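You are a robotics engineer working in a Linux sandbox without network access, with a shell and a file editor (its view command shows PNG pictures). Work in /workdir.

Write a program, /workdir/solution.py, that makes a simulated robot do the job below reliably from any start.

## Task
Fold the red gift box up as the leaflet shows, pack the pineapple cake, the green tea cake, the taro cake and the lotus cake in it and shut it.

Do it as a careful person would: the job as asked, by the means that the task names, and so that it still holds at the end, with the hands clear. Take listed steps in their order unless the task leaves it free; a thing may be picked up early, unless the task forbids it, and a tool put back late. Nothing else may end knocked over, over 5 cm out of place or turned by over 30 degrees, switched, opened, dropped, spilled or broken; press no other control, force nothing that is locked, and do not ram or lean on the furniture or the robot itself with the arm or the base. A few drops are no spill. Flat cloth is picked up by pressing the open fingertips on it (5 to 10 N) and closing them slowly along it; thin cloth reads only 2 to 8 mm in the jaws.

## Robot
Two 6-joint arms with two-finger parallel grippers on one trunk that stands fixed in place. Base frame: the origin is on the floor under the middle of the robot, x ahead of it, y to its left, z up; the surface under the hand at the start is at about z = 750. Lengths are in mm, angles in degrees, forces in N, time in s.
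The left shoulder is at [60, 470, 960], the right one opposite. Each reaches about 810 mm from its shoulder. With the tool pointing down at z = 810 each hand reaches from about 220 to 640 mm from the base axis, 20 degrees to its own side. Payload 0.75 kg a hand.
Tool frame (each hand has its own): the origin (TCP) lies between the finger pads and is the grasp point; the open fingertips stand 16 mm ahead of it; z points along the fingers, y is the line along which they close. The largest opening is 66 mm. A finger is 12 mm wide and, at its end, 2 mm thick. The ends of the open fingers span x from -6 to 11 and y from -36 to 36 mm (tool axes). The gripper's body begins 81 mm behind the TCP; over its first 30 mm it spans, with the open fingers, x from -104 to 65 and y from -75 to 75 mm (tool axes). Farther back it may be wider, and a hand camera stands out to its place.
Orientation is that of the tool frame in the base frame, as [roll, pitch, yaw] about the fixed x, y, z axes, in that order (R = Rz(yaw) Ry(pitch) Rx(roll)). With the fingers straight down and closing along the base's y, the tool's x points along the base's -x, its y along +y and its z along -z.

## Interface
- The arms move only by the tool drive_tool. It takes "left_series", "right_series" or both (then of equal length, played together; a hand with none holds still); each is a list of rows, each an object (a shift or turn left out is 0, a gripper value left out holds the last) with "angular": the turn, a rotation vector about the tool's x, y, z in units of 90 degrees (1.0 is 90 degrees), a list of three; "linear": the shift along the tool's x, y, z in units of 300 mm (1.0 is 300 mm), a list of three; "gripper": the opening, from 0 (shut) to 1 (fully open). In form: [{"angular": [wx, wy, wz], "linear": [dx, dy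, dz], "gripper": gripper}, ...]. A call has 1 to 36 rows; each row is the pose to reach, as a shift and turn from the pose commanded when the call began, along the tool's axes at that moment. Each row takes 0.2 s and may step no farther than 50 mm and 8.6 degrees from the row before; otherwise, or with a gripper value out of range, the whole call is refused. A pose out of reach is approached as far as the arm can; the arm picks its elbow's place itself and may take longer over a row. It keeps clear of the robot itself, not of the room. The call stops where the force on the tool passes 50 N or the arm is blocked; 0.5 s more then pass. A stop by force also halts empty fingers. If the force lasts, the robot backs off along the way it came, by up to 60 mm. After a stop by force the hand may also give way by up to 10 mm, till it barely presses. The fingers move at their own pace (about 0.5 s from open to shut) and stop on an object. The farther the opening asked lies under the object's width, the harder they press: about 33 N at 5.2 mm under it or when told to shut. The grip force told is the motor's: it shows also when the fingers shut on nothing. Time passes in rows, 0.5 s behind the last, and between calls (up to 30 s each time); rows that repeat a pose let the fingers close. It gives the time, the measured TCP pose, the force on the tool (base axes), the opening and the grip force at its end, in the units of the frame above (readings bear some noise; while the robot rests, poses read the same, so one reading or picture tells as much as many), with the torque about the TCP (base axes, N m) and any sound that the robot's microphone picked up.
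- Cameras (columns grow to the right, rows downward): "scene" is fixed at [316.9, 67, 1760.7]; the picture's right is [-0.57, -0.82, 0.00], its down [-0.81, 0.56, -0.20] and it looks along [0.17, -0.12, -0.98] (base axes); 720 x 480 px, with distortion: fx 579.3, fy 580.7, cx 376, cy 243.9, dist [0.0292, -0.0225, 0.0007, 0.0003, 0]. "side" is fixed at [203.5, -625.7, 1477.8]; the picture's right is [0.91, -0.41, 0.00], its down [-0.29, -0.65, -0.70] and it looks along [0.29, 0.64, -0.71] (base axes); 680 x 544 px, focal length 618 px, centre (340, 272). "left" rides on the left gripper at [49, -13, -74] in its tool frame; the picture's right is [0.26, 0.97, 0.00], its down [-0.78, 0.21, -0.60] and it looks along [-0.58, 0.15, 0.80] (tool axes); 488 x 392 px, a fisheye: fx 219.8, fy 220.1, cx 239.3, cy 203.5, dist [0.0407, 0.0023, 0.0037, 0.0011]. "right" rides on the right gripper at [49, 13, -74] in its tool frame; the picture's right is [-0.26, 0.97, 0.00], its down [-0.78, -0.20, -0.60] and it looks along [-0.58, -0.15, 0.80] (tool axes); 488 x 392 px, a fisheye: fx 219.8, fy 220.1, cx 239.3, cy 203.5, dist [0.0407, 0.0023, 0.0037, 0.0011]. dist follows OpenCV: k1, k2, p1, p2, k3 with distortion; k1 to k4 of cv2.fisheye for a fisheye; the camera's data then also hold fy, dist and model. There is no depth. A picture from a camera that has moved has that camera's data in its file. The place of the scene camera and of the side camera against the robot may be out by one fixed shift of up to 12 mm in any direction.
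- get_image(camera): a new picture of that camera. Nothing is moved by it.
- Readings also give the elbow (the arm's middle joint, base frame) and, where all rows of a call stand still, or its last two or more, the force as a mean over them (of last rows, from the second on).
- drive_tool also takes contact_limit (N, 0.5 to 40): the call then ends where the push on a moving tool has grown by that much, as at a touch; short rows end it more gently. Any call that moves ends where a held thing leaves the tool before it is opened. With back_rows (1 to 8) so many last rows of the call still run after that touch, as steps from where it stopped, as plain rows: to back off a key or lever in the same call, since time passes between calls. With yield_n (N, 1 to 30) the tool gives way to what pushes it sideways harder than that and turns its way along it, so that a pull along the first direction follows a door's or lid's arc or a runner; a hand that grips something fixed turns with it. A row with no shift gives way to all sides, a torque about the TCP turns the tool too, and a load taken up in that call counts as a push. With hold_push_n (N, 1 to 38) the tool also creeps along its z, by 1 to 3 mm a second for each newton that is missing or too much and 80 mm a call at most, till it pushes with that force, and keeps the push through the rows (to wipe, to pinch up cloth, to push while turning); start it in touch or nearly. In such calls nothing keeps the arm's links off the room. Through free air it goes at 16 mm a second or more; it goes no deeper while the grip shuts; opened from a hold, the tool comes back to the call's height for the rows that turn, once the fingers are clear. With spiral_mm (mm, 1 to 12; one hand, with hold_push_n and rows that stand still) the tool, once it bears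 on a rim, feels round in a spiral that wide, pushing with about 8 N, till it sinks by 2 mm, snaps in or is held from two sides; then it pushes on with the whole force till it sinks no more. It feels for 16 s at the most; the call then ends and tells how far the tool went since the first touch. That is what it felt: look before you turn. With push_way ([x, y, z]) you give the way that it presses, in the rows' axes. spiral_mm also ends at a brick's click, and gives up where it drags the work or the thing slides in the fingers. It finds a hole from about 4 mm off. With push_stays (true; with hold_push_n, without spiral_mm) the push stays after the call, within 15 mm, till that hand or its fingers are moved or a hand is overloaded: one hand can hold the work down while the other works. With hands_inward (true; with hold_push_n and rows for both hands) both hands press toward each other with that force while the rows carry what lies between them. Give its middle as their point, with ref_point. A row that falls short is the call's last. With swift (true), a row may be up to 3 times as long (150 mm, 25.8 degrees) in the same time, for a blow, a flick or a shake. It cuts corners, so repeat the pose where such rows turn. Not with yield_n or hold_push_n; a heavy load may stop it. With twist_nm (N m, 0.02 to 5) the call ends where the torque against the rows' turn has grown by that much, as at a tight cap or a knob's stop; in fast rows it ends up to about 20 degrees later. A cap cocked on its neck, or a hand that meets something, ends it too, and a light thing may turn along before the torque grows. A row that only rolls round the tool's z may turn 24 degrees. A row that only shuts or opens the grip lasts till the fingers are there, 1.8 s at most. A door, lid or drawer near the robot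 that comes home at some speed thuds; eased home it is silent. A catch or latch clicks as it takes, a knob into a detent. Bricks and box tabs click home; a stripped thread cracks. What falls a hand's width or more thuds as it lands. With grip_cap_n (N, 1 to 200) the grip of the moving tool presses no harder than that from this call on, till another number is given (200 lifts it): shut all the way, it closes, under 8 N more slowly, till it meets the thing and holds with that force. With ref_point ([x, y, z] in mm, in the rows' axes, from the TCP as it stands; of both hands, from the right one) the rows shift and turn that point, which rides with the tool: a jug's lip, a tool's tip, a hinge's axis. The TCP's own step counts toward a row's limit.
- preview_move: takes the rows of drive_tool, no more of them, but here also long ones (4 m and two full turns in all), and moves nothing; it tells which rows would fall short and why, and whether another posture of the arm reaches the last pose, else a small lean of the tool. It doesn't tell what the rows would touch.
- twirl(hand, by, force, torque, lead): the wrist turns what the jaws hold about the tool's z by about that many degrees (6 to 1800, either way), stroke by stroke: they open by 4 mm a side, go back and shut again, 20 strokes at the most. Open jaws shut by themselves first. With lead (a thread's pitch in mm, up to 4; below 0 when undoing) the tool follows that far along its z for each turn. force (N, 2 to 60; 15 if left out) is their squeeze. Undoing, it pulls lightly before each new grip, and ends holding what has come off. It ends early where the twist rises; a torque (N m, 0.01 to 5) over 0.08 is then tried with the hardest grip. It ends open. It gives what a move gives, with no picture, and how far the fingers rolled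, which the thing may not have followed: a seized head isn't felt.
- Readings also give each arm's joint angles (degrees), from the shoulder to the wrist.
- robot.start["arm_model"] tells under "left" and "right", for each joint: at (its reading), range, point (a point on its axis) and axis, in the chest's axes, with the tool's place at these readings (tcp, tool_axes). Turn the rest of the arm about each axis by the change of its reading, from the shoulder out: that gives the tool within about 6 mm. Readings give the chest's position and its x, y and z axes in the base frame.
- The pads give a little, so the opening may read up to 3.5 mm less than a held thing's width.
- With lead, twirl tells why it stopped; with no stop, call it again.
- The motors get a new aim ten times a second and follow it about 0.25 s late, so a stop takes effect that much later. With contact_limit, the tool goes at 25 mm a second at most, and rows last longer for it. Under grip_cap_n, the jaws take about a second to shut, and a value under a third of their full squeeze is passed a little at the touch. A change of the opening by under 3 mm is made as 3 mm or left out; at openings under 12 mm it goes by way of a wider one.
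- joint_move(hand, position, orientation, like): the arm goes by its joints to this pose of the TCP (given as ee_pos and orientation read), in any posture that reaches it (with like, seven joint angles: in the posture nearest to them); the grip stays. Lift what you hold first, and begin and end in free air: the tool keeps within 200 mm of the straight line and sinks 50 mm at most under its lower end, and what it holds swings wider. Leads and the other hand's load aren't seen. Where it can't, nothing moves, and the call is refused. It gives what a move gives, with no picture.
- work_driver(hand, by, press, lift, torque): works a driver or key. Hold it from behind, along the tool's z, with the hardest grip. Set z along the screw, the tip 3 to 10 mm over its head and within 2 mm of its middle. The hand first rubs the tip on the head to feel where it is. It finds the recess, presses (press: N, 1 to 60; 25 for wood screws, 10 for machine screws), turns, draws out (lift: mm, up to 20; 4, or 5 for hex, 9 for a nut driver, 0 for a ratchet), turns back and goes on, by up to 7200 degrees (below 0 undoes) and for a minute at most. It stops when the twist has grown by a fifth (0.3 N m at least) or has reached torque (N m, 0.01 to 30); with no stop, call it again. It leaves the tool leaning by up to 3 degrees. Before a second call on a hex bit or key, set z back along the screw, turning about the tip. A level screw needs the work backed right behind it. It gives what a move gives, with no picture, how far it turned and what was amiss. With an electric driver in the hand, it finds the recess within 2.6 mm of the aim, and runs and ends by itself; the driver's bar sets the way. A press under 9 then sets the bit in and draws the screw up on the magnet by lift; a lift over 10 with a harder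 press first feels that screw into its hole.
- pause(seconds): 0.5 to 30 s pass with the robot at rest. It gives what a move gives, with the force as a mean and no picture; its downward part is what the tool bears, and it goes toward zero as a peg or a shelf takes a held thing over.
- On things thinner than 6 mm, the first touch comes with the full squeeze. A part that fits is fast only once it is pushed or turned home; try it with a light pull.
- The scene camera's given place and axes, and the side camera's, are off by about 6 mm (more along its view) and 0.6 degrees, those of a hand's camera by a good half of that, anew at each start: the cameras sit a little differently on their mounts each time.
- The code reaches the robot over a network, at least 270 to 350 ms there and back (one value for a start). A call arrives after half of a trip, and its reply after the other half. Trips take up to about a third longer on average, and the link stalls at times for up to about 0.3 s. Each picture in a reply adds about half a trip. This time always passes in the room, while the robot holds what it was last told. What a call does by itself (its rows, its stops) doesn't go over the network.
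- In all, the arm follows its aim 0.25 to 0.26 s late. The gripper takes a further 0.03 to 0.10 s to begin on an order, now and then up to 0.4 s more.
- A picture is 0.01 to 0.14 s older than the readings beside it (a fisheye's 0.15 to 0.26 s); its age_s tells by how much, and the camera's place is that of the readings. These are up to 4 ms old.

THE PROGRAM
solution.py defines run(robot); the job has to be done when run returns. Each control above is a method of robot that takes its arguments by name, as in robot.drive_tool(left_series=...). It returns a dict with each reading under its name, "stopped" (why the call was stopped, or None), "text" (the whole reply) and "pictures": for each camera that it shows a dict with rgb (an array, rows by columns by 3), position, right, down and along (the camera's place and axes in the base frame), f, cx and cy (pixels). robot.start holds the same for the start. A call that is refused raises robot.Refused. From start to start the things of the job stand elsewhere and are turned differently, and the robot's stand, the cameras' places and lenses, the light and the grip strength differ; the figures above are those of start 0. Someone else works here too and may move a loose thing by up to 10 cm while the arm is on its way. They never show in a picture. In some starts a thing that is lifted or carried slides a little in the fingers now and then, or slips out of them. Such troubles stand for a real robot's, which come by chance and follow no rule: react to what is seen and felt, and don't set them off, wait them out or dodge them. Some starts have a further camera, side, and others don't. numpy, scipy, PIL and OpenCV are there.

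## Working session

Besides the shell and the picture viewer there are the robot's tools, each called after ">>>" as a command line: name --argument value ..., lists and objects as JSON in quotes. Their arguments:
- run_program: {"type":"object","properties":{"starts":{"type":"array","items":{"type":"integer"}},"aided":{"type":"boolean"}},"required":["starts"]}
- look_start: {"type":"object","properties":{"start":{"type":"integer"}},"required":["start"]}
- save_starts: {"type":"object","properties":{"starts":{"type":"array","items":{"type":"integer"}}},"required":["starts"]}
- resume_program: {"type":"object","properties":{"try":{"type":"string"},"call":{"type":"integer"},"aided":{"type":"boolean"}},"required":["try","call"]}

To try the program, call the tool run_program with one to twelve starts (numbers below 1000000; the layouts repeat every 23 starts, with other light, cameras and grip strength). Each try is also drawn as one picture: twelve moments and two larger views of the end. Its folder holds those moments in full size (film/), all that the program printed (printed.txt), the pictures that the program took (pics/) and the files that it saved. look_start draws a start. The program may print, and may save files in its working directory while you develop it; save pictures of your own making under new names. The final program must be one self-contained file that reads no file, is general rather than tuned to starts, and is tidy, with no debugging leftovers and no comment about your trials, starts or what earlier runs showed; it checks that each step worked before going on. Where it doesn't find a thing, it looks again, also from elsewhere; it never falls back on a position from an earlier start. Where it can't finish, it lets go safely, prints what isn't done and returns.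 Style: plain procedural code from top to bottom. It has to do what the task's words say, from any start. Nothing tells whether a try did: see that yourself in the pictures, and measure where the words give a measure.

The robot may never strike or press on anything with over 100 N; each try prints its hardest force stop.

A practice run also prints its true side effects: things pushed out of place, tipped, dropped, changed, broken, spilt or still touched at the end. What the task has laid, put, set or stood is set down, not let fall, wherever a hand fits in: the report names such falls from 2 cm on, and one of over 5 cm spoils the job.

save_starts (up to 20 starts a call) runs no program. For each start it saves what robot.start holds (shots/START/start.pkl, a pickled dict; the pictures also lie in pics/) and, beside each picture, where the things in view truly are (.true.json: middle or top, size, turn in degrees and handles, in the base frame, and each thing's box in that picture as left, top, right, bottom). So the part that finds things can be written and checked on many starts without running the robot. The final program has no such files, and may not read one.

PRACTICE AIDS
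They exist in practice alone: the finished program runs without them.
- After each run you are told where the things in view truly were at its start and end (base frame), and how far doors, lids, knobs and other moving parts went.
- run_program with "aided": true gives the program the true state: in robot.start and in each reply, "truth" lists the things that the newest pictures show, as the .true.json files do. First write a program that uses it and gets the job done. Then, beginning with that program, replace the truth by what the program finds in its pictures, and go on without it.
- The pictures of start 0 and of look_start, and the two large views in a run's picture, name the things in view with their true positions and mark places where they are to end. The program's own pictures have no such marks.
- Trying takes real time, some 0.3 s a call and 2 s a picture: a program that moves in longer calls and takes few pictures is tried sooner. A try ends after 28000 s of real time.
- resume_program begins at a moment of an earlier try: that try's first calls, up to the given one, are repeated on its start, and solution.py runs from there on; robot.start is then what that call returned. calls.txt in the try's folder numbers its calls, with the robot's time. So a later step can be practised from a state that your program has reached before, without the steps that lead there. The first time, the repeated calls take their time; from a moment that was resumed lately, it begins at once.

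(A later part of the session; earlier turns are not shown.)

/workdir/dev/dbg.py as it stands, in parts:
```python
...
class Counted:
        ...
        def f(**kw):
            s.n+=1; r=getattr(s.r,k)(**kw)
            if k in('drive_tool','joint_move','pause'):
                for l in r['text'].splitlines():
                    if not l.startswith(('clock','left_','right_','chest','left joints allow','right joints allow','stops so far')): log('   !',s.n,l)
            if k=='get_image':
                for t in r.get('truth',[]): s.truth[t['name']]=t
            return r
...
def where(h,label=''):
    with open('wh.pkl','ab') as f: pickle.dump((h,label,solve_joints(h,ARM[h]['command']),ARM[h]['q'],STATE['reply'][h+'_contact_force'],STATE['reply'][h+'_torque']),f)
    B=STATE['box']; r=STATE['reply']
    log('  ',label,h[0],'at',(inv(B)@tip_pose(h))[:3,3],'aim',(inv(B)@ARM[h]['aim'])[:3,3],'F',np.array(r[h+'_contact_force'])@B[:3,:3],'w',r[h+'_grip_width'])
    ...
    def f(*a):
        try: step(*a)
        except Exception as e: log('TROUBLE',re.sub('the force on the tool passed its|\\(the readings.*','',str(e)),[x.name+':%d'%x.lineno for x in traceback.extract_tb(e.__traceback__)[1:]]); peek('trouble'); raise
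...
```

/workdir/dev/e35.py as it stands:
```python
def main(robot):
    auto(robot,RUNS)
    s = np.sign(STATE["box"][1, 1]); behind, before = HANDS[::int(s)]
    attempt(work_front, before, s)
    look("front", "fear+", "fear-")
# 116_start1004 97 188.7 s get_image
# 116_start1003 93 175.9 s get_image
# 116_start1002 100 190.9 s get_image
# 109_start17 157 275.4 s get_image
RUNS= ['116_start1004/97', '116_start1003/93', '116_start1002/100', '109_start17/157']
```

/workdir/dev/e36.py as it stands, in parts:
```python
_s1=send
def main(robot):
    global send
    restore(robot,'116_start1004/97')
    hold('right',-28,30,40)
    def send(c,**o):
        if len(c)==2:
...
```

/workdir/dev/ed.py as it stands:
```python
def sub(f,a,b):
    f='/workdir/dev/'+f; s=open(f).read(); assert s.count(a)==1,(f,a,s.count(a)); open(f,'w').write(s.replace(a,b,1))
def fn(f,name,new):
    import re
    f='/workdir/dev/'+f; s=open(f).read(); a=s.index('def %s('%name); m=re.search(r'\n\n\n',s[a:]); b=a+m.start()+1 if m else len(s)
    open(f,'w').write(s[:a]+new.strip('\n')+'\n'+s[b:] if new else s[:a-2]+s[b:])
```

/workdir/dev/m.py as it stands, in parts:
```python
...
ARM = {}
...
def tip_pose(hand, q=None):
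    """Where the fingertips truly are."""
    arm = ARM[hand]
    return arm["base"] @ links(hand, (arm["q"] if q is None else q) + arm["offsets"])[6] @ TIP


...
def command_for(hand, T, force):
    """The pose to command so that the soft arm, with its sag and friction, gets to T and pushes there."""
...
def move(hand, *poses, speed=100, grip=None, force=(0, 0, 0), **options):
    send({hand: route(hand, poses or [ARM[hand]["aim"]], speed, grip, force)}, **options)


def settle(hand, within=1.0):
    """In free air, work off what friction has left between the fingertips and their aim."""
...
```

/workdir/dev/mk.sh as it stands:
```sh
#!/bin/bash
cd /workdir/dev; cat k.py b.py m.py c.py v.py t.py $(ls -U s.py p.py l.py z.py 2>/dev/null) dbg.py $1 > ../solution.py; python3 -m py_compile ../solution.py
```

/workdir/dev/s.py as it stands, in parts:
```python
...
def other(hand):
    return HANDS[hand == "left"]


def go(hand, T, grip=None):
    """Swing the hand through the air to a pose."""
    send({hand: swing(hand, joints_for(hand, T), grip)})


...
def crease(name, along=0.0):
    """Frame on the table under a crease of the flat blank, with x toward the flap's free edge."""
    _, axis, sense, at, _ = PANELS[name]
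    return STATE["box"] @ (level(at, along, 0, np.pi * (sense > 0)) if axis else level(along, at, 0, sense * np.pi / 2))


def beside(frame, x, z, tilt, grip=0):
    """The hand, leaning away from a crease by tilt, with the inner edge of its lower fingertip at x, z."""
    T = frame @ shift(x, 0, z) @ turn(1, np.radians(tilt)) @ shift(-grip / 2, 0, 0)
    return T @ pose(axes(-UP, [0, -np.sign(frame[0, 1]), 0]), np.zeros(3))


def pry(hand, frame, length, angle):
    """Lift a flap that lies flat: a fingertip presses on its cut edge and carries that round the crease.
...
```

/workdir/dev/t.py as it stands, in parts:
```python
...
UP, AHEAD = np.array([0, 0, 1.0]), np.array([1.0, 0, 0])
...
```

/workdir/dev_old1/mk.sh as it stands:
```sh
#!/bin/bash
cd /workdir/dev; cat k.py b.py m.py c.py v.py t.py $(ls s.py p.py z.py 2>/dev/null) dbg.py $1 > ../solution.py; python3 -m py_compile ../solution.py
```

>>> resume_program --try "116_start1004" --call 97 --aided true

```text
start 1004: the program ran to its end; ended at 214 s after 19 calls; force stops 0; side effects: gift box is still touched; gift box front is still touched; picture: runs/120_start1004/film.png
truly, at the start (base frame, mm): red gift box middle [284.0, -51.0, 746.0], turned -125.0 degrees; pineapple cake middle [546.0, 19.0, 755.0], turned 162.0 degrees; red gift box inside top [287.0, -54.0, 747.0], turned -125.0 degrees; green tea cake middle [319.0, 355.0, 755.0], turned -17.0 degrees; taro cake middle [531.0, -360.0, 755.0], turned 35.0 degrees; lotus cake middle [359.0, -400.0, 755.0], turned 155.0 degrees; red gift box left outer wall middle [351.0, 42.0, 746.0], turned to -0.0 degrees (shut 90.0, open 0.0); red gift box left wall top middle [368.0, 67.0, 746.0], turned to 0.0 degrees (shut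 90.0, open 0.0); red gift box left inner wall middle [385.0, 91.0, 746.0], turned to 0.0 degrees (shut 90.0, open 0.0); red gift box left back ear middle [411.0, -9.0, 746.0], turned to 0.0 degrees (shut 90.0, open 0.0); red gift box left front ear middle [282.0, 83.0, 746.0], turned to -0.0 degrees (shut 90.0, open 0.0); red gift box back wall middle [350.0, -98.0, 746.0], turned to -0.0 degrees (shut 90.0, open 0.0); red gift box front wall middle [219.0, -5.0, 746.0], turned to 0.0 degrees (shut 90.0, open 0.0); red gift box right lid wing middle [359.0, -223.0, 746.0], turned to 0.0 degrees (shut 90.0, open 0.0); red gift box left lid wing middle [471.0, -66.0, 746.0], turned to 0.0 degrees (shut 90.0, open 0.0); red gift box tuck flap middle [475.0, -187.0, 746.0], turned to -0.0 degrees (shut 90.0, open 0.0)
truly, at the end (base frame, mm): red gift box middle [361.0, 21.0, 746.0], turned -177.0 degrees; pineapple cake middle [461.0, 297.0, 755.0], turned -169.0 degrees; red gift box inside top [361.0, 17.0, 747.0], turned -177.0 degrees; green tea cake middle [319.0, 355.0, 755.0], turned -17.0 degrees; taro cake middle [531.0, -360.0, 755.0], turned 35.0 degrees; lotus cake middle [359.0, -400.0, 755.0], turned 155.0 degrees; red gift box front wall middle [356.0, 100.0, 751.0], turned to 11.7 degrees (shut 90.0, open 0.0); red gift box back wall middle [365.0, -60.0, 746.0], turned to 0.0 degrees (shut 90.0, open 0.0); red gift box left front ear middle [464.0, 106.0, 751.0], turned to 0.0 degrees (shut 90.0, open 0.0); red gift box left back ear middle [473.0, -52.0, 746.0], turned to 0.0 degrees (shut 90.0, open 0.0); red gift box left outer wall middle [475.0, 27.0, 746.0], turned to 0.0 degrees (shut 90.0, open 0.0); red gift box left wall top middle [505.0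, 29.0, 746.0], turned to -0.1 degrees (shut 90.0, open 0.0); red gift box lid middle [370.0, -139.0, 746.0], turned to -0.0 degrees (shut 90.0, open 0.0); red gift box right front ear middle [248.0, 93.0, 751.0], turned to 0.0 degrees (shut 90.0, open 0.0); red gift box left lid wing middle [466.0, -134.0, 746.0], turned to 0.0 degrees (shut 90.0, open 0.0); red gift box right back ear middle [257.0, -65.0, 746.0], turned to 0.0 degrees (shut 90.0, open 0.0)
truly, parts that move: red gift box left outer wall turns from 90 (shut) to 0 (open) degrees: -0 at the start, -0 to -0 on the way, 0 at the end; red gift box left wall top turns from 90 (shut) to 0 (open) degrees: 0 at the start, -0.1 to 0 on the way, -0.1 at the end; red gift box left inner wall turns from 90 (shut) to 0 (open) degrees: 0 at the start, 0 to 0 on the way, 0 at the end; red gift box left back ear turns from 90 (shut) to 0 (open) degrees: 0 at the start, 0 to 0 on the way, 0 at the end; red gift box left front ear turns from 90 (shut) to 0 (open) degrees: -0 at the start, -0 to -0 on the way, 0 at the end; red gift box back wall turns from 90 (shut) to 0 (open) degrees: -0 at the start, -0 to -0 on the way, 0 at the end; red gift box front wall turns from 90 (shut) to 0 (open) degrees: 0 at the start, 0 to 11.7 on the way, 11.7 at the end; red gift box right lid wing turns from 90 (shut) to 0 (open) degrees: 0 at the start, 0 to 0 on the way, 0 at the end
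```

```bash
cd /workdir/runs && cat 120*/log.txt | cut -c1-200; python3 -c "
import cv2,numpy as np
ims=[cv2.imread('120_start1004/pk%02d.png'%k) for k in (0,1,4,5)]
cv2.imwrite('/workdir/v/m.png',np.hstack([ims[0]]+[cv2.resize(i[150:248,70:168],None,fx=4,fy=4,interpolation=cv2.INTER_CUBIC) for i in ims[:0]]+ims[1:3]))"
```

```text
    l at [-25.6 -79.8   8.5] aim [-28.  -50.7  69.6] F [ 2.2 -4.2 12.7] w 66.0
#0 s:  | box 360 21 746 -176 t0
    l at [-26.3 -75.6   8.6] aim [-28.  -50.7  69.6] F [  8.2 -20.6  11.5] w 66.0
#1 s:  | box 360 22 746 -176 t0
    l at [-26.1 -75.6   8.7] aim [-28.  -50.7  69.6] F [  4.9 -17.4   1.3] w 66.0
#2 s:  | box 360 22 746 -176 t0
    l at [-26.3 -75.6   8.7] aim [-28.  -50.7  69.6] F [  0.8 -12.4  -3.8] w 66.0
#3 s:  | box 360 22 746 -176 t0
    l at [-26.3 -75.6   8.8] aim [-28.  -50.7  69.6] F [  2.1 -13.1  -2.7] w 66.0
#4 s:  | box 360 22 746 -176 t0
    l at [-26.7 -75.   10.4] aim [-28.  -50.7  69.6] F [  0.3 -13.3  -5.6] w 66.0
#5 s: front=2 | box 360 21 746 -177 t0
    l at [-27.3 -73.1  19.4] aim [-28.  -50.7  69.6] F [  1.2 -12.2  -6.7] w 66.0
#6 s: front=12 | box 361 21 746 -177 t0
CHECKPOINT end call 116
```

View /workdir/v/m.png

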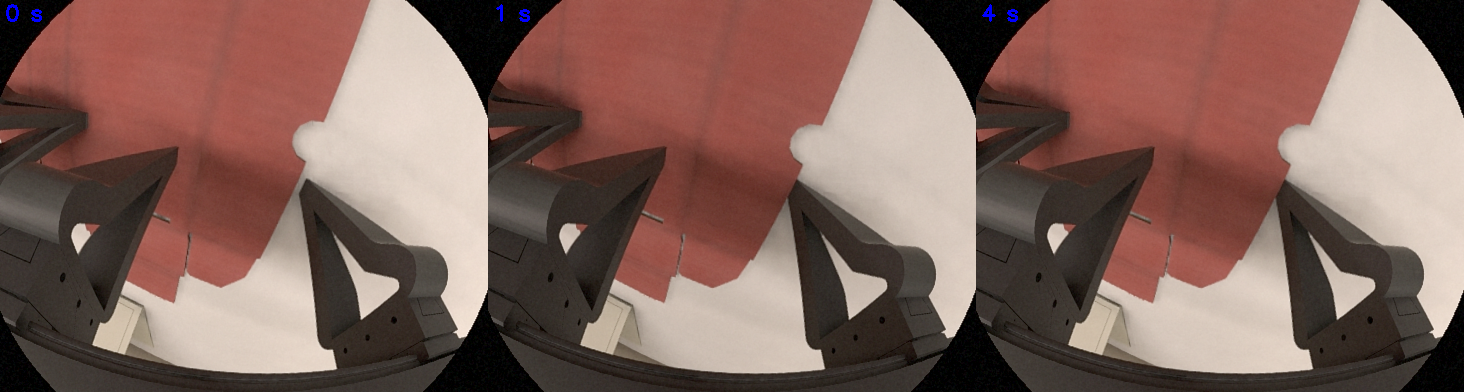

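```bash
cd /workdir/dev && python3 - <<'E'
from ed import *
fn('s.py','pry','''def pry(hand, frame, length, angle):
    """Lift a flap that lies flat: a fingertip presses on its cut edge and carries that round the crease.

    The other hand, which holds the box down, leans against that push."""
    def play(stops):
        send({hand: [(command_for(hand, beside(frame, x, z, 14, 66), force), 66) for x, z, force in stops],
              holder: [(command_for(holder, ARM[holder]["aim"], -0.75 * (force @ out) * out - 24 * UP), 0) for _, _, force in stops]})

    out, push, holder = frame[:3, 0], 9 + 200 / length, other(hand)
    go(hand, beside(frame, length + 3, 60, 14, 66), 66)
    move(hand, beside(frame, length + 3, 8, 14, 66))
    settle(hand)
    move(hand, beside(frame, length + 3, -1.5, 14, 66), speed=20, force=-3 * UP)
    for depth in (0, 0.7, 1.4, 2):
        play(3 * [(length - depth, depth - 1.5, -push * out - 2 * UP)])
        if (tip_pose(hand) - beside(frame, length, 0, 14, 66))[:3, 3] @ out < 1:
            break
    stops = [(length - x, z, -push * out - press * UP) for x, z, press in np.linspace((depth, depth - 1.5, 2), (2, 3, 0), 8)]
    for a in np.radians(angle) * np.array([0.07, 0.13, 0.22, 0.33, 0.46, 0.6, 0.74, 0.88, 1, 1]):
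        c, s, radius = np.cos(a), np.sin(a), length - np.interp(a, [0, 0.2, 0.5, 1.1], [2, 3.5, 3.5, 1])
        stops.append((radius * c, radius * s, -(push - 1) * (c * out + s * UP) + min(200, 1000 * a) / length * (c * UP - s * out)))
    play(stops + [((length + gap) * c, (length + gap) * s, 0 * UP) for gap in (7, 15)])
''')
E
python3 - <<'E'
s=open('e35.py').read()
s=s.replace("def main(robot):\n","""_s1=send
def send(c,**o):
    _s1(c,**o)
    if 'play' in [f.name for f in traceback.extract_stack()]: where(list(c)[0])
def main(robot):
""")
open('e35.py','w').write(s)
E
./mk.sh e35.py && echo built
```

```text
built
```

>>> resume_program --try "116_start1004" --call 97 --aided true

```text
start 1004: the program ran to its end; ended at 220 s after 15 calls; force stops 0; side effects: none; picture: runs/121_start1004/film.png
truly, at the start (base frame, mm): red gift box middle [284.0, -51.0, 746.0], turned -125.0 degrees; pineapple cake middle [546.0, 19.0, 755.0], turned 162.0 degrees; red gift box inside top [287.0, -54.0, 747.0], turned -125.0 degrees; green tea cake middle [319.0, 355.0, 755.0], turned -17.0 degrees; taro cake middle [531.0, -360.0, 755.0], turned 35.0 degrees; lotus cake middle [359.0, -400.0, 755.0], turned 155.0 degrees; red gift box left outer wall middle [351.0, 42.0, 746.0], turned to -0.0 degrees (shut 90.0, open 0.0); red gift box left wall top middle [368.0, 67.0, 746.0], turned to 0.0 degrees (shut 90.0, open 0.0); red gift box left inner wall middle [385.0, 91.0, 746.0], turned to 0.0 degrees (shut 90.0, open 0.0); red gift box left back ear middle [411.0, -9.0, 746.0], turned to 0.0 degrees (shut 90.0, open 0.0); red gift box left front ear middle [282.0, 83.0, 746.0], turned to -0.0 degrees (shut 90.0, open 0.0); red gift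 box back wall middle [350.0, -98.0, 746.0], turned to -0.0 degrees (shut 90.0, open 0.0); red gift box front wall middle [219.0, -5.0, 746.0], turned to 0.0 degrees (shut 90.0, open 0.0); red gift box right lid wing middle [359.0, -223.0, 746.0], turned to 0.0 degrees (shut 90.0, open 0.0); red gift box left lid wing middle [471.0, -66.0, 746.0], turned to 0.0 degrees (shut 90.0, open 0.0); red gift box tuck flap middle [475.0, -187.0, 746.0], turned to -0.0 degrees (shut 90.0, open 0.0)
truly, at the end (base frame, mm): red gift box middle [361.0, 21.0, 746.0], turned -177.0 degrees; pineapple cake middle [461.0, 297.0, 755.0], turned -169.0 degrees; red gift box inside top [361.0, 17.0, 747.0], turned -177.0 degrees; green tea cake middle [319.0, 355.0, 755.0], turned -17.0 degrees; taro cake middle [531.0, -360.0, 755.0], turned 35.0 degrees; lotus cake middle [359.0, -400.0, 755.0], turned 155.0 degrees; red gift box lid middle [370.0, -138.0, 746.0], turned to -0.0 degrees (shut 90.0, open 0.0); red gift box right lid wing middle [274.0, -145.0, 746.0], turned to 0.0 degrees (shut 90.0, open 0.0); red gift box tuck flap middle [374.0, -213.0, 746.0], turned to 0.0 degrees (shut 90.0, open 0.0); red gift box front wall middle [356.0, 101.0, 746.0], turned to 0.2 degrees (shut 90.0, open 0.0); red gift box back wall middle [365.0, -60.0, 746.0], turned to 0.0 degrees (shut 90.0, open 0.0); red gift box right back ear middle [257.0, -65.0, 746.0], turned to 0.0 degrees (shut 90.0, open 0.0); red gift box right front ear middle [248.0, 94.0, 746.0], turned to 0.0 degrees (shut 90.0, open 0.0); red gift box left lid wing middle [466.0, -134.0, 746.0], turned to 0.0 degrees (shut 90.0, open 0.0); red gift box left front ear middle [464.0, 106.0, 746.0], turned to 0.0 degrees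 (shut 90.0, open 0.0); red gift box left back ear middle [473.0, -52.0, 746.0], turned to 0.0 degrees (shut 90.0, open 0.0)
truly, parts that move: red gift box left outer wall turns from 90 (shut) to 0 (open) degrees: -0 at the start, -0 to -0 on the way, 0 at the end; red gift box left wall top turns from 90 (shut) to 0 (open) degrees: 0 at the start, -0.1 to 0 on the way, -0.1 at the end; red gift box left inner wall turns from 90 (shut) to 0 (open) degrees: 0 at the start, 0 to 0 on the way, 0 at the end; red gift box left back ear turns from 90 (shut) to 0 (open) degrees: 0 at the start, 0 to 0 on the way, 0 at the end; red gift box left front ear turns from 90 (shut) to 0 (open) degrees: -0 at the start, -0 to -0 on the way, 0 at the end; red gift box back wall turns from 90 (shut) to 0 (open) degrees: -0 at the start, -0 to -0 on the way, 0 at the end; red gift box front wall turns from 90 (shut) to 0 (open) degrees: 0 at the start, 0 to 0.2 on the way, 0.2 at the end; red gift box right lid wing turns from 90 (shut) to 0 (open) degrees: 0 at the start, 0 to 0 on the way, 0 at the end
```

>>> resume_program --try "116_start1003" --call 93 --aided true

```text
start 1003: the program ran to its end; ended at 212 s after 19 calls; force stops 0; side effects: none; picture: runs/122_start1003/film.png
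truly, at the start (base frame, mm): red gift box middle [379.0, -52.0, 752.0], turned -49.0 degrees; pineapple cake middle [355.0, 192.0, 761.0], turned 87.0 degrees; red gift box inside top [382.0, -49.0, 753.0], turned -49.0 degrees; green tea cake middle [555.0, 318.0, 761.0], turned -67.0 degrees; taro cake middle [440.0, -352.0, 761.0], turned -4.0 degrees; lotus cake middle [358.0, -408.0, 761.0], turned 105.0 degrees; red gift box right front ear middle [390.0, -185.0, 752.0], turned to -0.0 degrees (shut 90.0, open 0.0); red gift box front wall middle [318.0, -104.0, 752.0], turned to 0.0 degrees (shut 90.0, open 0.0); red gift box right outer wall middle [454.0, -139.0, 752.0], turned to -0.0 degrees (shut 90.0, open 0.0); red gift box right wall top middle [474.0, -162.0, 752.0], turned to 0.0 degrees (shut 90.0, open 0.0); red gift box right inner wall middle [493.0, -184.0, 752.0], turned to 0.0 degrees (shut 90.0, open 0.0); red gift box right back ear middle [510.0, -82.0, 752.0], turned to 0.0 degrees (shut 90.0, open 0.0); red gift box left inner wall middle [266.0, 81.0, 752.0], turned to 0.0 degrees (shut 90.0, open 0.0); red gift box left wall top middle [285.0, 59.0, 752.0], turned to 0.0 degrees (shut 90.0, open 0.0); red gift box left front ear middle [249.0, -21.0, 752.0], turned to -0.0 degrees (shut 90.0, open 0.0); red gift box left outer wall middle [305.0, 36.0, 752.0], turned to -0.0 degrees (shut 90.0, open 0.0)
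truly, at the end (base frame, mm): red gift box middle [385.0, -28.0, 752.0], turned -1.0 degrees; pineapple cake middle [338.0, 339.0, 761.0], turned 87.0 degrees; red gift box inside top [385.0, -24.0, 753.0], turned -1.0 degrees; green tea cake middle [555.0, 318.0, 761.0], turned -67.0 degrees; taro cake middle [440.0, -352.0, 761.0], turned -4.0 degrees; lotus cake middle [358.0, -408.0, 761.0], turned 105.0 degrees; red gift box lid middle [388.0, 132.0, 752.0], turned to -0.0 degrees (shut 90.0, open 0.0); red gift box tuck flap middle [390.0, 207.0, 752.0], turned to 0.0 degrees (shut 90.0, open 0.0); red gift box left lid wing middle [292.0, 135.0, 752.0], turned to 0.0 degrees (shut 90.0, open 0.0); red gift box front wall middle [383.0, -108.0, 755.0], turned to 6.0 degrees (shut 90.0, open 0.0); red gift box back wall middle [387.0, 53.0, 752.0], turned to 0.0 degrees (shut 90.0, open 0.0); red gift box left front ear middle [275.0, -104.0, 755.0], turned to 0.0 degrees (shut 90.0, open 0.0); red gift box right lid wing middle [484.0, 131.0, 752.0], turned to 0.0 degrees (shut 90.0, open 0.0); red gift box left back ear middle [278.0, 54.0, 752.0], turned to 0.0 degrees (shut 90.0, open 0.0); red gift box right front ear middle [491.0, -109.0, 755.0], turned to 0.0 degrees (shut 90.0, open 0.0); red gift box right back ear middle [495.0, 49.0, 752.0], turned to 0.0 degrees (shut 90.0, open 0.0)
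truly, parts that move: red gift box right front ear turns from 90 (shut) to 0 (open) degrees: -0 at the start, -0 to -0 on the way, 0 at the end; red gift box front wall turns from 90 (shut) to 0 (open) degrees: 0 at the start, 0 to 6 on the way, 6 at the end; red gift box right outer wall turns from 90 (shut) to 0 (open) degrees: -0 at the start, -0 to -0 on the way, 0 at the end; red gift box right wall top turns from 90 (shut) to 0 (open) degrees: 0 at the start, 0 to 0 on the way, -0 at the end; red gift box right inner wall turns from 90 (shut) to 0 (open) degrees: 0 at the start, 0 to 0 on the way, -0 at the end; red gift box right back ear turns from 90 (shut) to 0 (open) degrees: 0 at the start, 0 to 0 on the way, 0 at the end; red gift box left inner wall turns from 90 (shut) to 0 (open) degrees: 0 at the start, 0 to 0 on the way, 0 at the end; red gift box left wall top turns from 90 (shut) to 0 (open) degrees: 0 at the start, 0 to 0 on the way, 0 at the end
```

```bash
cd /workdir/runs && cat 12[12]*/log.txt | cut -c1-200; grep -A100 "fold_ears left" 116_start1003/log.txt | grep "^look\|^>>\|heard" | sed 's/box .*moved//; s/(.s)//' | cut -c1-170 | head -34
```

```text
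116_start1004/97
>> 97 work_front left
    l at [-25.7 -75.    8.9] aim [-28.  -75.    6.5] F [  6.7 -20.6   9.2] w 66.0
    l at [-29.  -52.4  69.7] aim [-28.  -50.7  69.6] F [-4.6  6.  -3.2] w 66.0
look 0.86 (0s) box [361.8  25.5 744.1] -176.4 moved [-0.9  0.1 -0.6] 
#0 look:  | box 361 21 746 -177 t0
CHECKPOINT end call 112
116_start1003/93
>> 93 work_front right
    r at [ 28.2 -74.6   9.1] aim [ 28.  -75.    6.5] F [ -6.5 -17.5   4.4] w 66.0
    r at [ 30.7 -50.2  68.5] aim [ 28.  -50.7  69.6] F [ 4.7  5.3 -2.6] w 65.7
look 0.84 (0s) box [389.  -29.5 750.2] -1.2 moved [-3.6 -2.4  0.4] front=5
#0 look: front=6 | box 385 -28 752 -1 t0
CHECKPOINT end call 112
>> 194 fold_ears left +
>> 194 turn_box
look 0.83   [0.  0.4 0.4] back=77 bear+=-26 bear-=-31 fear+=-23 fear-=-23 front=79 lid=-43
>> 211 work_ears left
look 0.83   [ 1.2 -1.3 -0.6] back=78 bear+=93 bear-=-29 fear+=84 fear-=-23 front=76 lid=-44
>> 227 fold_ears right -
>> 227 work_ears right
look 0.84   [0.7 0.7 0.1] back=70 bear+=91 bear-=93 fear+=80 fear-=85 front=71 lid=-44
>> 243 fold_side left +
>> 243 work_side left +
look 0.84   [ 0.   2.3 -0.3] back=70 bear+=92 bear-=92 fear+=80 fear-=84 front=71 inner+=37 lid=-44
>> 259 work_side left +
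look 0.84   [-1.6  1.3 -0.4] back=70 bear+=92 bear-=91 fear+=81 fear-=83 front=71 inner+=28 lid=-44 outer+=45 tuck=-2
>> 275 work_side left +
>> w 9.0
look 0.84   [ 0.7 22.6  4.2] back=76 bear+=90 bear-=83 fear+=89 fear-=75 front=80 inner+=72 lid=-46 outer+=52 top+=35 tuck=-2
>> 331 turn_box
look 0.83   [ 1.   1.8 -0.1] back=75 bear+=91 bear-=84 fear+=87 fear-=72 front=80 inner+=74 lid=-47 outer+=50 top+=35
>> 345 work_side left +
look 0.84   [-8.2 29.  13.1] back=74 bear+=92 bear-=71 fear+=81 fear-=74 front=76 inner+=44 lid=-47 outer+=48 top+=35
>> 373 turn_box
look 0.83   [1.6 1.2 0. ] back=73 bear+=94 bear-=71 fear+=80 fear-=79 front=80 inner+=44 lid=-48 outer+=47 top+=35
>> 389 work_side left +
look 0.84   [-37.4 -18.7  -0.8] back=57 bear+=88 bear-=65 fear+=78 fear-=68 front=68 inner+=45 lid=-48 outer+=48 top+=35 tuck=-3
>> 417 turn_box
look 0.84   [ 0.2 -1.7  0.1] back=60 bear+=90 bear-=65 fear+=81 fear-=65 front=80 inner+=43 lid=-50 outer+=47 top+=35 tuck=-3
>> 433 work_side left +
look 0.84   [-5.4  8.9  5.6] back=72 bear+=92 bear-=62 fear+=81 fear-=73 front=76 inner+=43 lid=-50 outer+=49 top+=35 tuck=-3
>> 461 turn_box
look 0.84   [ 2.2  0.3 -0. ] back=72 bear+=93 bear-=64 fear+=82 fear-=80 front=80 inner+=43 lid=-50 outer+=48 top+=35
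>> 477 work_side left +
look 0.84   [-21.4  -4.8  -1.9] back=67 bear+=92 bear-=61 fear+=80 fear-=69 front=73 inner+=44 lid=-49 outer+=50 top+=35 tuck=-3
>> 503 turn_box
look 0.84   [-0.7  0.3  0.3] back=68 bear+=94 bear-=62 fear+=80 fear-=70 front=80 inner+=44 lid=-50 outer+=48 top+=35 tuck=-2
```

```bash
cd /workdir/dev && wc -l k.py b.py m.py c.py v.py t.py s.py p.py l.py z.py dbg.py && cat s.py
```

```text
  119 k.py
  123 b.py
  213 m.py
  136 c.py
  104 v.py
  172 t.py
  350 s.py
  226 p.py
  115 l.py
  214 z.py
  107 dbg.py
 1879 total


# ---------------------------------------------------------------- folding

def other(hand):
    return HANDS[hand == "left"]


def go(hand, T, grip=None):
    """Swing the hand through the air to a pose."""
    send({hand: swing(hand, joints_for(hand, T), grip)})


def touching(hand, point, tilt, box=None):
    """The fingertips at a point in the box's frame, with the hand leaning to its own side."""
    T = leaning(hand, apply(STATE["box"] if box is None else box, point), tilt)
    if T is None:
        raise Trouble("the box is out of reach")
    return T


def hold(hand, u, v, tilt=25):
    """Press the card onto the table with the shut fingertips."""
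    T = touching(hand, [u, v, CARD + 1.5], tilt)
    go(hand, shift(0, 0, 80) @ T, 0)
    send({hand: route(hand, [shift(0, 0, 10) @ T]) + route(hand, [T], 25) + route(hand, [T], force=-23 * UP)})


def let_go(hand, height=80):
    send({hand: route(hand, [ARM[hand]["aim"]]) + route(hand, [shift(0, 0, height) @ ARM[hand]["aim"]])})


def step_back(hand):
    if ARM[hand]["aim"][2, 3] < STATE["box"][2, 3] + 80:
        let_go(hand)
    send({hand: swing(hand, HOME, 66)})


def crease(name, along=0.0):
    """Frame on the table under a crease of the flat blank, with x toward the flap's free edge."""
    _, axis, sense, at, _ = PANELS[name]
    return STATE["box"] @ (level(at, along, 0, np.pi * (sense > 0)) if axis else level(along, at, 0, sense * np.pi / 2))


def beside(frame, x, z, tilt, grip=0):
    """The hand, leaning away from a crease by tilt, with the inner edge of its lower fingertip at x, z."""
    T = frame @ shift(x, 0, z) @ turn(1, np.radians(tilt)) @ shift(-grip / 2, 0, 0)
    return T @ pose(axes(-UP, [0, -np.sign(frame[0, 1]), 0]), np.zeros(3))


def pry(hand, frame, length, angle):
    """Lift a flap that lies flat: a fingertip presses on its cut edge and carries that round the crease.

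    The other hand, which holds the box down, leans against that push."""
    def play(stops):
        send({hand: [(command_for(hand, beside(frame, x, z, 14, 66), force), 66) for x, z, force in stops],
              holder: [(command_for(holder, ARM[holder]["aim"], -0.75 * (force @ out) * out - 24 * UP), 0) for _, _, force in stops]})

    out, push, holder = frame[:3, 0], 9 + 200 / length, other(hand)
    go(hand, beside(frame, length + 3, 60, 14, 66), 66)
    move(hand, beside(frame, length + 3, 8, 14, 66))
    settle(hand)
    move(hand, beside(frame, length + 3, -1.5, 14, 66), speed=20, force=-3 * UP)
    for depth in (0, 0.7, 1.4, 2):
        play(3 * [(length - depth, depth - 1.5, -push * out - 2 * UP)])
        if (tip_pose(hand) - beside(frame, length, 0, 14, 66))[:3, 3] @ out < 1:
            break
    stops = [(length - x, z, -push * out - press * UP) for x, z, press in np.linspace((depth, depth - 1.5, 2), (2, 3, 0), 8)]
    for a in np.radians(angle) * np.array([0.07, 0.13, 0.22, 0.33, 0.46, 0.6, 0.74, 0.88, 1, 1]):
        c, s, radius = np.cos(a), np.sin(a), length - np.interp(a, [0, 0.2, 0.5, 1.1], [2, 3.5, 3.5, 1])
        stops.append((radius * c, radius * s, -(push - 1) * (c * out + s * UP) + min(200, 1000 * a) / length * (c * UP - s * out)))
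    play(stops + [((length + gap) * c, (length + gap) * s, 0 * UP) for gap in (7, 15)])


def push_over(frame, angle, length=53, tilt=30):
    """Where the shut fingertips keep a flap at an angle: under its edge at first, then on its face."""
    a, t = np.radians(angle), np.radians(tilt)
    under = np.clip((90 - tilt - angle) / 20, 0, 1)
    x, z = np.array([np.cos(a), np.sin(a)]) * (length - 9 * (1 - under)) + 3 * np.array([np.sin(a), -0.6 * np.cos(a)])
    return beside(frame, x - 9 * under * np.sin(t) + 3 * under, z + CARD / 2 - 9 * under * np.cos(t), tilt)


def pinching(name, point, way, **folds):
    """The fingertips on either face of a panel at a point of it, having come from its edge along way."""
    T = STATE["box"] @ panel_frames({**STATE["folds"], **folds})[name] @ shift(*point, CARD / 2)
    z = T[:3, :2] @ way
    x = np.cross(T[:3, 2], z)
    return pose(axes(z, -x * np.sign(x[0])), T[:3, 3])


def press_back_wall(hand, angle):
    """Work the back wall up and over to an angle, with the lid as its lever."""
    def at(back, slope):
        return pinching("lid", (0, 183), (0, -1), back=back, lid=slope - back)

    back = STATE["folds"]["back"]
    slope = back + STATE["folds"]["lid"]
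    T = at(back, max(slope, 38))
    go(hand, shift(0, 0, 60) @ T @ shift(0, 0, -125), 66)
    move(hand, T @ shift(0, 0, -110), T)
    move(hand, grip=0)
    path = [(back, max(slope, 38))] + [step for step in ((45, 55), (70, 55), (120, 48), (170, 62)) if back < step[0]]
    angles = np.linspace(back, angle, 2 + int((angle - back) / 8))
    rows = []
    for a in angles:
        push = np.interp(a, [0, 60, 140, 170], [2, 7, 8, 13]) * (np.cos(np.radians(a)) * UP - np.sin(np.radians(a)) * STATE["box"][:3, 1])
        rows.append((command_for(hand, at(a, np.interp(a, *zip(*path))), push), 0))
    send({hand: rows + rows[-1:]})
    move(hand, *[at(a, np.interp(a, [90, 170], [40, 62])) for a in np.linspace(angle, 90, 8)])
    move(hand, grip=66)
    move(hand, ARM[hand]["aim"] @ shift(0, 0, -110))


def press_front_wall(hand, angle):
    """Push the front wall, which is off the table already, up and over to an angle."""
    frame = crease("front", 28 * np.sign(STATE["box"][0, 0]))
    start = STATE["folds"]["front"] - 3
    T = push_over(frame, start)
    go(hand, shift(*(20 * frame[:3, 0] + 60 * UP)) @ T, 0)
    move(hand, shift(*(15 * frame[:3, 0])) @ T)
    rows = []
    for a in np.linspace(start, angle, 2 + int((angle - start) / 8)):
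        push = np.interp(a, [30, 140, 170], [2, 4, 9]) * (np.cos(np.radians(a)) * UP - np.sin(np.radians(a)) * frame[:3, 0])
        rows.append((command_for(hand, push_over(frame, a), push), 0))
    send({hand: rows + rows[-1:]})
    move(hand, *[push_over(frame, a) for a in np.linspace(angle, 70, 8)])
    let_go(hand)


def turn_box(goal):
    """Take the box by its front wall, drawing that upright, and slide it round on the table to a pose."""
    start = STATE["box"] @ shift(0, -34 * np.cos(np.radians(STATE["folds"]["front"])), 0)
    angle = untwist(inv(start) @ goal)[5]
    path = [shift(*(t * (goal - start)[:3, 3])) @ start @ turn(2, t * angle) for t in np.linspace(0, 1, 13)]
    choices = []
    for hand, u, slant, flip in itertools.product(HANDS, (0, -30, 30), (0, -0.25, 0.25, -0.5, 0.5), (1, -1)):
        grasp = pose(axes([slant, 0.035, -1], [flip, 0, 0]), [u, -54.7, 21.5])
        if all(reachable(hand, T @ grasp @ shift(0, 0, z)) for T in path for z in (3, -70)):
            wrist = max(abs(joints_for(hand, T @ grasp)[5]) for T in path)
            choices.append((abs(u) / 60 + abs(slant) + wrist, hand, grasp))
    if not choices:
        raise Trouble("the box can't be turned from here")
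    hand, grasp = min(choices, key=FIRST)[1:]
    go(hand, start @ grasp @ shift(0, 0, -70), 36)
    move(hand, start @ grasp)
    move(hand, grip=0)
    slide_box(hand, grasp, path)
    release(hand)


def fold_ear(hand, name):
    """Sweep an ear of a standing wall inward with the fingertips, far enough that it stays square."""
    s, end = -PANELS[name][2], 1 if name[0] == "b" else -1
    toward = -STATE["box"][0, :3]

    def at(angle, radius=38):
        F = panel_frames({**STATE["folds"], name: angle})[name]
        p = apply(F, [s * (85 + radius), end * 69, -np.interp(angle, [0, 90], [8, 4])])
        lean = [-s * np.interp(angle, [30, 130], [0.8, 0.5]), end * np.interp(angle, [70, 150], [0, 0.35]), -1]
        return tool([p[0], p[1], 14], lean, toward), STATE["box"][:3, :3] @ F[:3, 2]

    start = STATE["folds"][name] - 25
    go(hand, at(start, 65)[0] @ shift(0, 0, -90), 0)
    move(hand, at(start, 65)[0], at(start)[0])
    rows = []
    for angle in np.linspace(start, 152, 24):
        T, push = at(angle)
        rows.append((command_for(hand, T, 2 * push), 0))
    send({hand: rows})
    move(hand, at(140)[0], at(120)[0], at(100)[0], shift(0, 0, 70) @ at(90)[0])
    STATE["folds"][name] = 88


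def rolling(hand, n, keys):
    """Commands that lead the inner fingertip over the inner wall. Keys: fold angles, place on it, tilt, opening and forces."""
    s = -PANELS["outer" + n][2]
    frame = crease("outer" + n, 20)
    rows = []
    for A, B in zip(keys, keys[1:]):
        for outer, top, inner, radius, off, tilt, grip, push, drag in np.linspace(A, B, 7)[1:]:
            F = panel_frames({**FLAT, "outer" + n: outer, "top" + n: top, "inner" + n: inner})["inner" + n]
            x, _, z = apply(inv(frame) @ STATE["box"] @ F, [s * (148 + radius), 0, -off])
            rows.append((command_for(hand, beside(frame, x, z, tilt, -grip), (STATE["box"] @ F)[:3, :3] @ [s * drag, 0, push]), grip))
    return rows


def raise_side(hand, n):
    """Get the shut fingertips well under a side's lifted end, and push the side up against the ears."""
    frame = crease("outer" + n, 20)
    go(hand, beside(frame, 125, 80, 45), 0)
    move(hand, beside(frame, 125, 18, 45))
    keys = 2 * [[STATE["folds"][name + n] for name in ("outer", "top", "inner")] + [45, 6, 45, 0, 0, 0]]
    keys += [[8, 6, 44, 26, 2, 45, 0, 2, 0], [45, 10, 46, 24, 2, 35, 0, 2, 0], [92, 12, 55, 28, 2, 20, 0, 2, 0],
             [92, 15, 70, 32, 2, 20, 0, 2, 0], [40, 8, 30, 32, 8, 35, 0, 0, 0]]
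    send({hand: rolling(hand, n, keys)})
    move(hand, ARM[hand]["aim"] @ shift(0, 0, -50))


def lift_side(hand, n):
    """Take a side whose inner wall stands steeply by that wall, and draw it up against the ears."""
    def at(*angles):
        return pinching("inner" + n, (176 * SIDE[hand], 20), (-SIDE[hand], 0), **dict(zip(names, angles)))

    names = [name + n for name in ("outer", "top", "inner")]
    outer, top, inner = (STATE["folds"][name] for name in names)
    start = np.array([outer, top, max(inner, 46 - outer - top)])
    go(hand, shift(0, 0, 40) @ at(*start) @ shift(0, 0, -50), 50)
    move(hand, at(*start) @ shift(0, 0, -40), at(*start))
    move(hand, grip=0)
    move(hand, *[at(*angles) for angles in np.linspace(start, (92, 0, 0), 10)], speed=60, force=2 * UP)
    move(hand, at(70, 0, 15), at(46, 0, 28), speed=60)
    release(hand, 50)


def roll_side(hand, n, squaring=()):
    """One finger rolls a side's inner wall over the ears while the other scoops its outer wall upright; then they squeeze.

    The other hand's commands for squaring the walls are played once the outer wall is steep enough to guide the ears."""
    outer = STATE["folds"]["outer" + n]
    go(hand, beside(crease("outer" + n, 20), 135, 80, 45), 44)
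    rows = rolling(hand, n, [
        [outer, 0, 90 - outer, 45, 65, 45, 44, 0, 0], [outer, 0, 90 - outer, 20, 35, 45, 44, 0, 0],
        [outer, 0, 90 - outer, 20, 2, 45, 44, 0, 0], [75, 5, 55, 12, 2, 52, 52, 2, 0], [88, 12, 62, 22, 2, 52, 50, 2, 1],
        [90, 15, 80, 32, 2, 30, 42, 2, 1], [90, 20, 110, 40, 1, 10, 40, 2, 0], [90, 40, 120, 40, 0, 5, 24, 2, 2],
        [90, 55, 120, 40, 0, 0, 12, 0, 2]])
    send({hand: rows[:13]})
    if squaring:
        send({hand: 6 * rows[12:13] + rows[13:15], other(hand): squaring})
    send({hand: rows[14:]})
    move(hand, grip=0)
    if not 7 < STATE["reply"][hand + "_grip_width"] < 24:
        raise Trouble("the side wall isn't in the fingers")
    STATE["folds"].update({name + n: 90 for name in ("outer", "top", "inner", "fear", "bear")})


def tip_side(hand, n, grasp, angle, press):
    """Tip the jaws that squeeze a side wall: inward they draw its inner wall down, outward they lift it."""
    corner, a = crease("outer" + n) @ shift(0, 0, 54), np.radians(angle)
    T = corner @ turn(1, -a) @ shift(-22 * np.sin(a), 0, 0) @ inv(corner) @ STATE["box"] @ grasp
    if reachable(hand, T):
        move(hand, T, speed=25, force=-press * UP)


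def way_round(hand, grasp, press):
    """Poses by which the hand can slide the box round till the other hand reaches a pose on it."""
    start, side, path = STATE["box"], SIDE[hand], []
    for angle in np.radians(range(0, 170, 8)):
        T = shift(min(1, angle) * (max(365, STATE["bench"][0, 3] - 30) - start[0, 3]), 0, 0) @ start @ turn(2, -side * angle)
        aside = next((y for y in range(0, 200, 5) if reachable(hand, shift(3, side * (y - 3), 3) @ T @ grasp)), 200)
        path.append(shift(0, side * aside, 0) @ T)
        if reachable(other(hand), shift(12, 12 * side, -6) @ path[-1] @ press):
            return path
    raise Trouble("the side wall can't be turned to the other hand")


def slide_box(hand, grasp, path):
    move(hand, *[shift(0, 0, 1) @ T @ grasp for T in path], speed=90)
    settle(hand, 2)
    STATE["box"] = path[-1]


def press_fold(hand, n, grasp):
    """Turn the squeezed side wall toward the other arm, which lays its fingers on the wall's top and presses it home."""
    press = pose(axes([-0.79 * SIDE[hand], 0.43, -0.43], -UP), [82 * SIDE[hand], -37, 67]) @ shift(0, 0, 10)
    presser, path = other(hand), way_round(hand, grasp, press)
    slide_box(hand, grasp, path)
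    tip_side(hand, n, grasp, 13, 6)
    T = STATE["box"] @ press
    aside = shift(0, 60 * SIDE[presser], 10) @ T @ shift(0, 0, -25)
    go(presser, aside, 0)
    move(presser, shift(0, 0, 10) @ T)
    settle(presser)
    for squeeze, push in ((14, 15), (10, 28), (6, 38), (14, 38), (4, 38)):
        if not STATE["heard"]:
            move(presser, T, speed=25, force=-push * UP)
            move(hand, force=-6 * UP, grip_cap_n=squeeze)
    if STATE["heard"]:
        move(hand, grip=24)
        move(presser, force=-30 * UP)
    move(presser, T)
    move(presser, shift(0, 0, 10) @ T, aside)
    send({presser: swing(presser, HOME, 66)})
    tip_side(hand, n, grasp, 0, 0)
    move(hand, grip=0, grip_cap_n=16)
    slide_box(hand, grasp, path[::-1])


def latch_side(hand, n):
    """Rock the squeezed side wall till its tabs stand over their slots and click in; where that fails, press them in."""
    grasp = inv(STATE["box"]) @ ARM[hand]["aim"]
    grasp[::2, 3] = 85 * SIDE[hand], (tip_pose(hand) - STATE["box"])[2, 3]
    for angle, press in ((8, 10), (-3, 0), (8, 14), (14, 15), (19, 16), (23, 16)):
        if not STATE["heard"]:
            tip_side(hand, n, grasp, angle, press)
    if STATE["heard"]:
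        move(hand, grip=40)
    tip_side(hand, n, grasp, 0, 0)
    if not STATE["heard"]:
        step_back(other(hand))
        press_fold(hand, n, grasp)
    if not STATE["heard"]:
        hold(other(hand), -38 * SIDE[hand], -18, 20)
    release(hand, 60)
    step_back(other(hand))


def press_tops():
    """Lay the fingers across the tops of both side walls and press them home."""
    poses = {hand: tool([80 * s, 0, 63], [-0.87 * s, 0, -0.5], -UP) @ shift(0, 0, 14) for hand, s in SIDE.items()}
    send({hand: swing(hand, joints_for(hand, shift(0, 0, 30) @ T), 0) for hand, T in poses.items()})
    send({hand: route(hand, [T], 30) + route(hand, [T], force=-15 * UP) + 3 * route(hand, [T], force=-31 * UP)[-1:] for hand, T in poses.items()})
    send({hand: route(hand, [T]) + route(hand, [shift(0, 0, 40) @ T]) for hand, T in poses.items()})


def bring(goal):
    """Take the finished tray between the fingertips of both hands, and slide it to a pose."""
    def rows(hand, box, u, z, push):
        return route(hand, [touching(hand, [u * SIDE[hand], 0, z], 40, box)], 60, force=-push * SIDE[hand] * box[:3, 0])

    start = STATE["box"]
    send({hand: swing(hand, joints_for(hand, touching(hand, [125 * SIDE[hand], 0, 60], 40)), 0) for hand in HANDS})
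    for stop in ((start, 100, 25, 0), (start, 90, 25, 0), (start, 90, 25, 4), (blend(start, goal, 0.5), 90, 25, 4), (goal, 90, 25, 4),
                 (goal, 92, 25, 0), (goal, 125, 45, 0)):
        send({hand: rows(hand, *stop) for hand in HANDS})
    STATE["box"] = goal


def hold_ears(hand, n):
    """Hold the box with a fingertip on the slope of each ear; gives the commands that draw the ears' walls upright."""
    def at(share, angle):
        goal = {"front": angle + 1, "back": angle - 1, "fear" + n: 84, "bear" + n: 84}
        frames = panel_frames({name: now + share * (goal.get(name, now) - now) for name, now in STATE["folds"].items()})
        a, b = (apply(frames[ear + n], [122 * SIDE[hand], v, CARD / 2]) for ear, v in (("fear", -96), ("bear", 96)))
        T = tool((a + b) / 2, np.cross(b - a, [1, 0, -0.18 * SIDE[hand]]), np.cross(UP, b - a) * SIDE[hand])
        return T, min(np.linalg.norm(b - a) - 4, 66)

    STATE["folds"].update({ear + n: min(STATE["folds"][ear + n] - 2, 81) for ear in ("fear", "bear")})
    T, grip = at(0, 90)
    go(hand, shift(0, 0, 50) @ T, grip)
    move(hand, shift(0, 0, 6) @ T)
    settle(hand)
    move(hand, T, speed=20, force=-8 * UP)
    stops = [at(share, 97) for share in np.r_[np.linspace(0, 1, 9), 1, 1]] + [at(1, 93)]
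    STATE["folds"].update(front=87, back=87)
    return [(command_for(hand, T, -13 * UP), grip) for T, grip in stops]


def release(hand, grip=30):
    move(hand, grip=grip)
    move(hand, ARM[hand]["aim"] @ shift(0, 0, -65), grip_cap_n=200)
```

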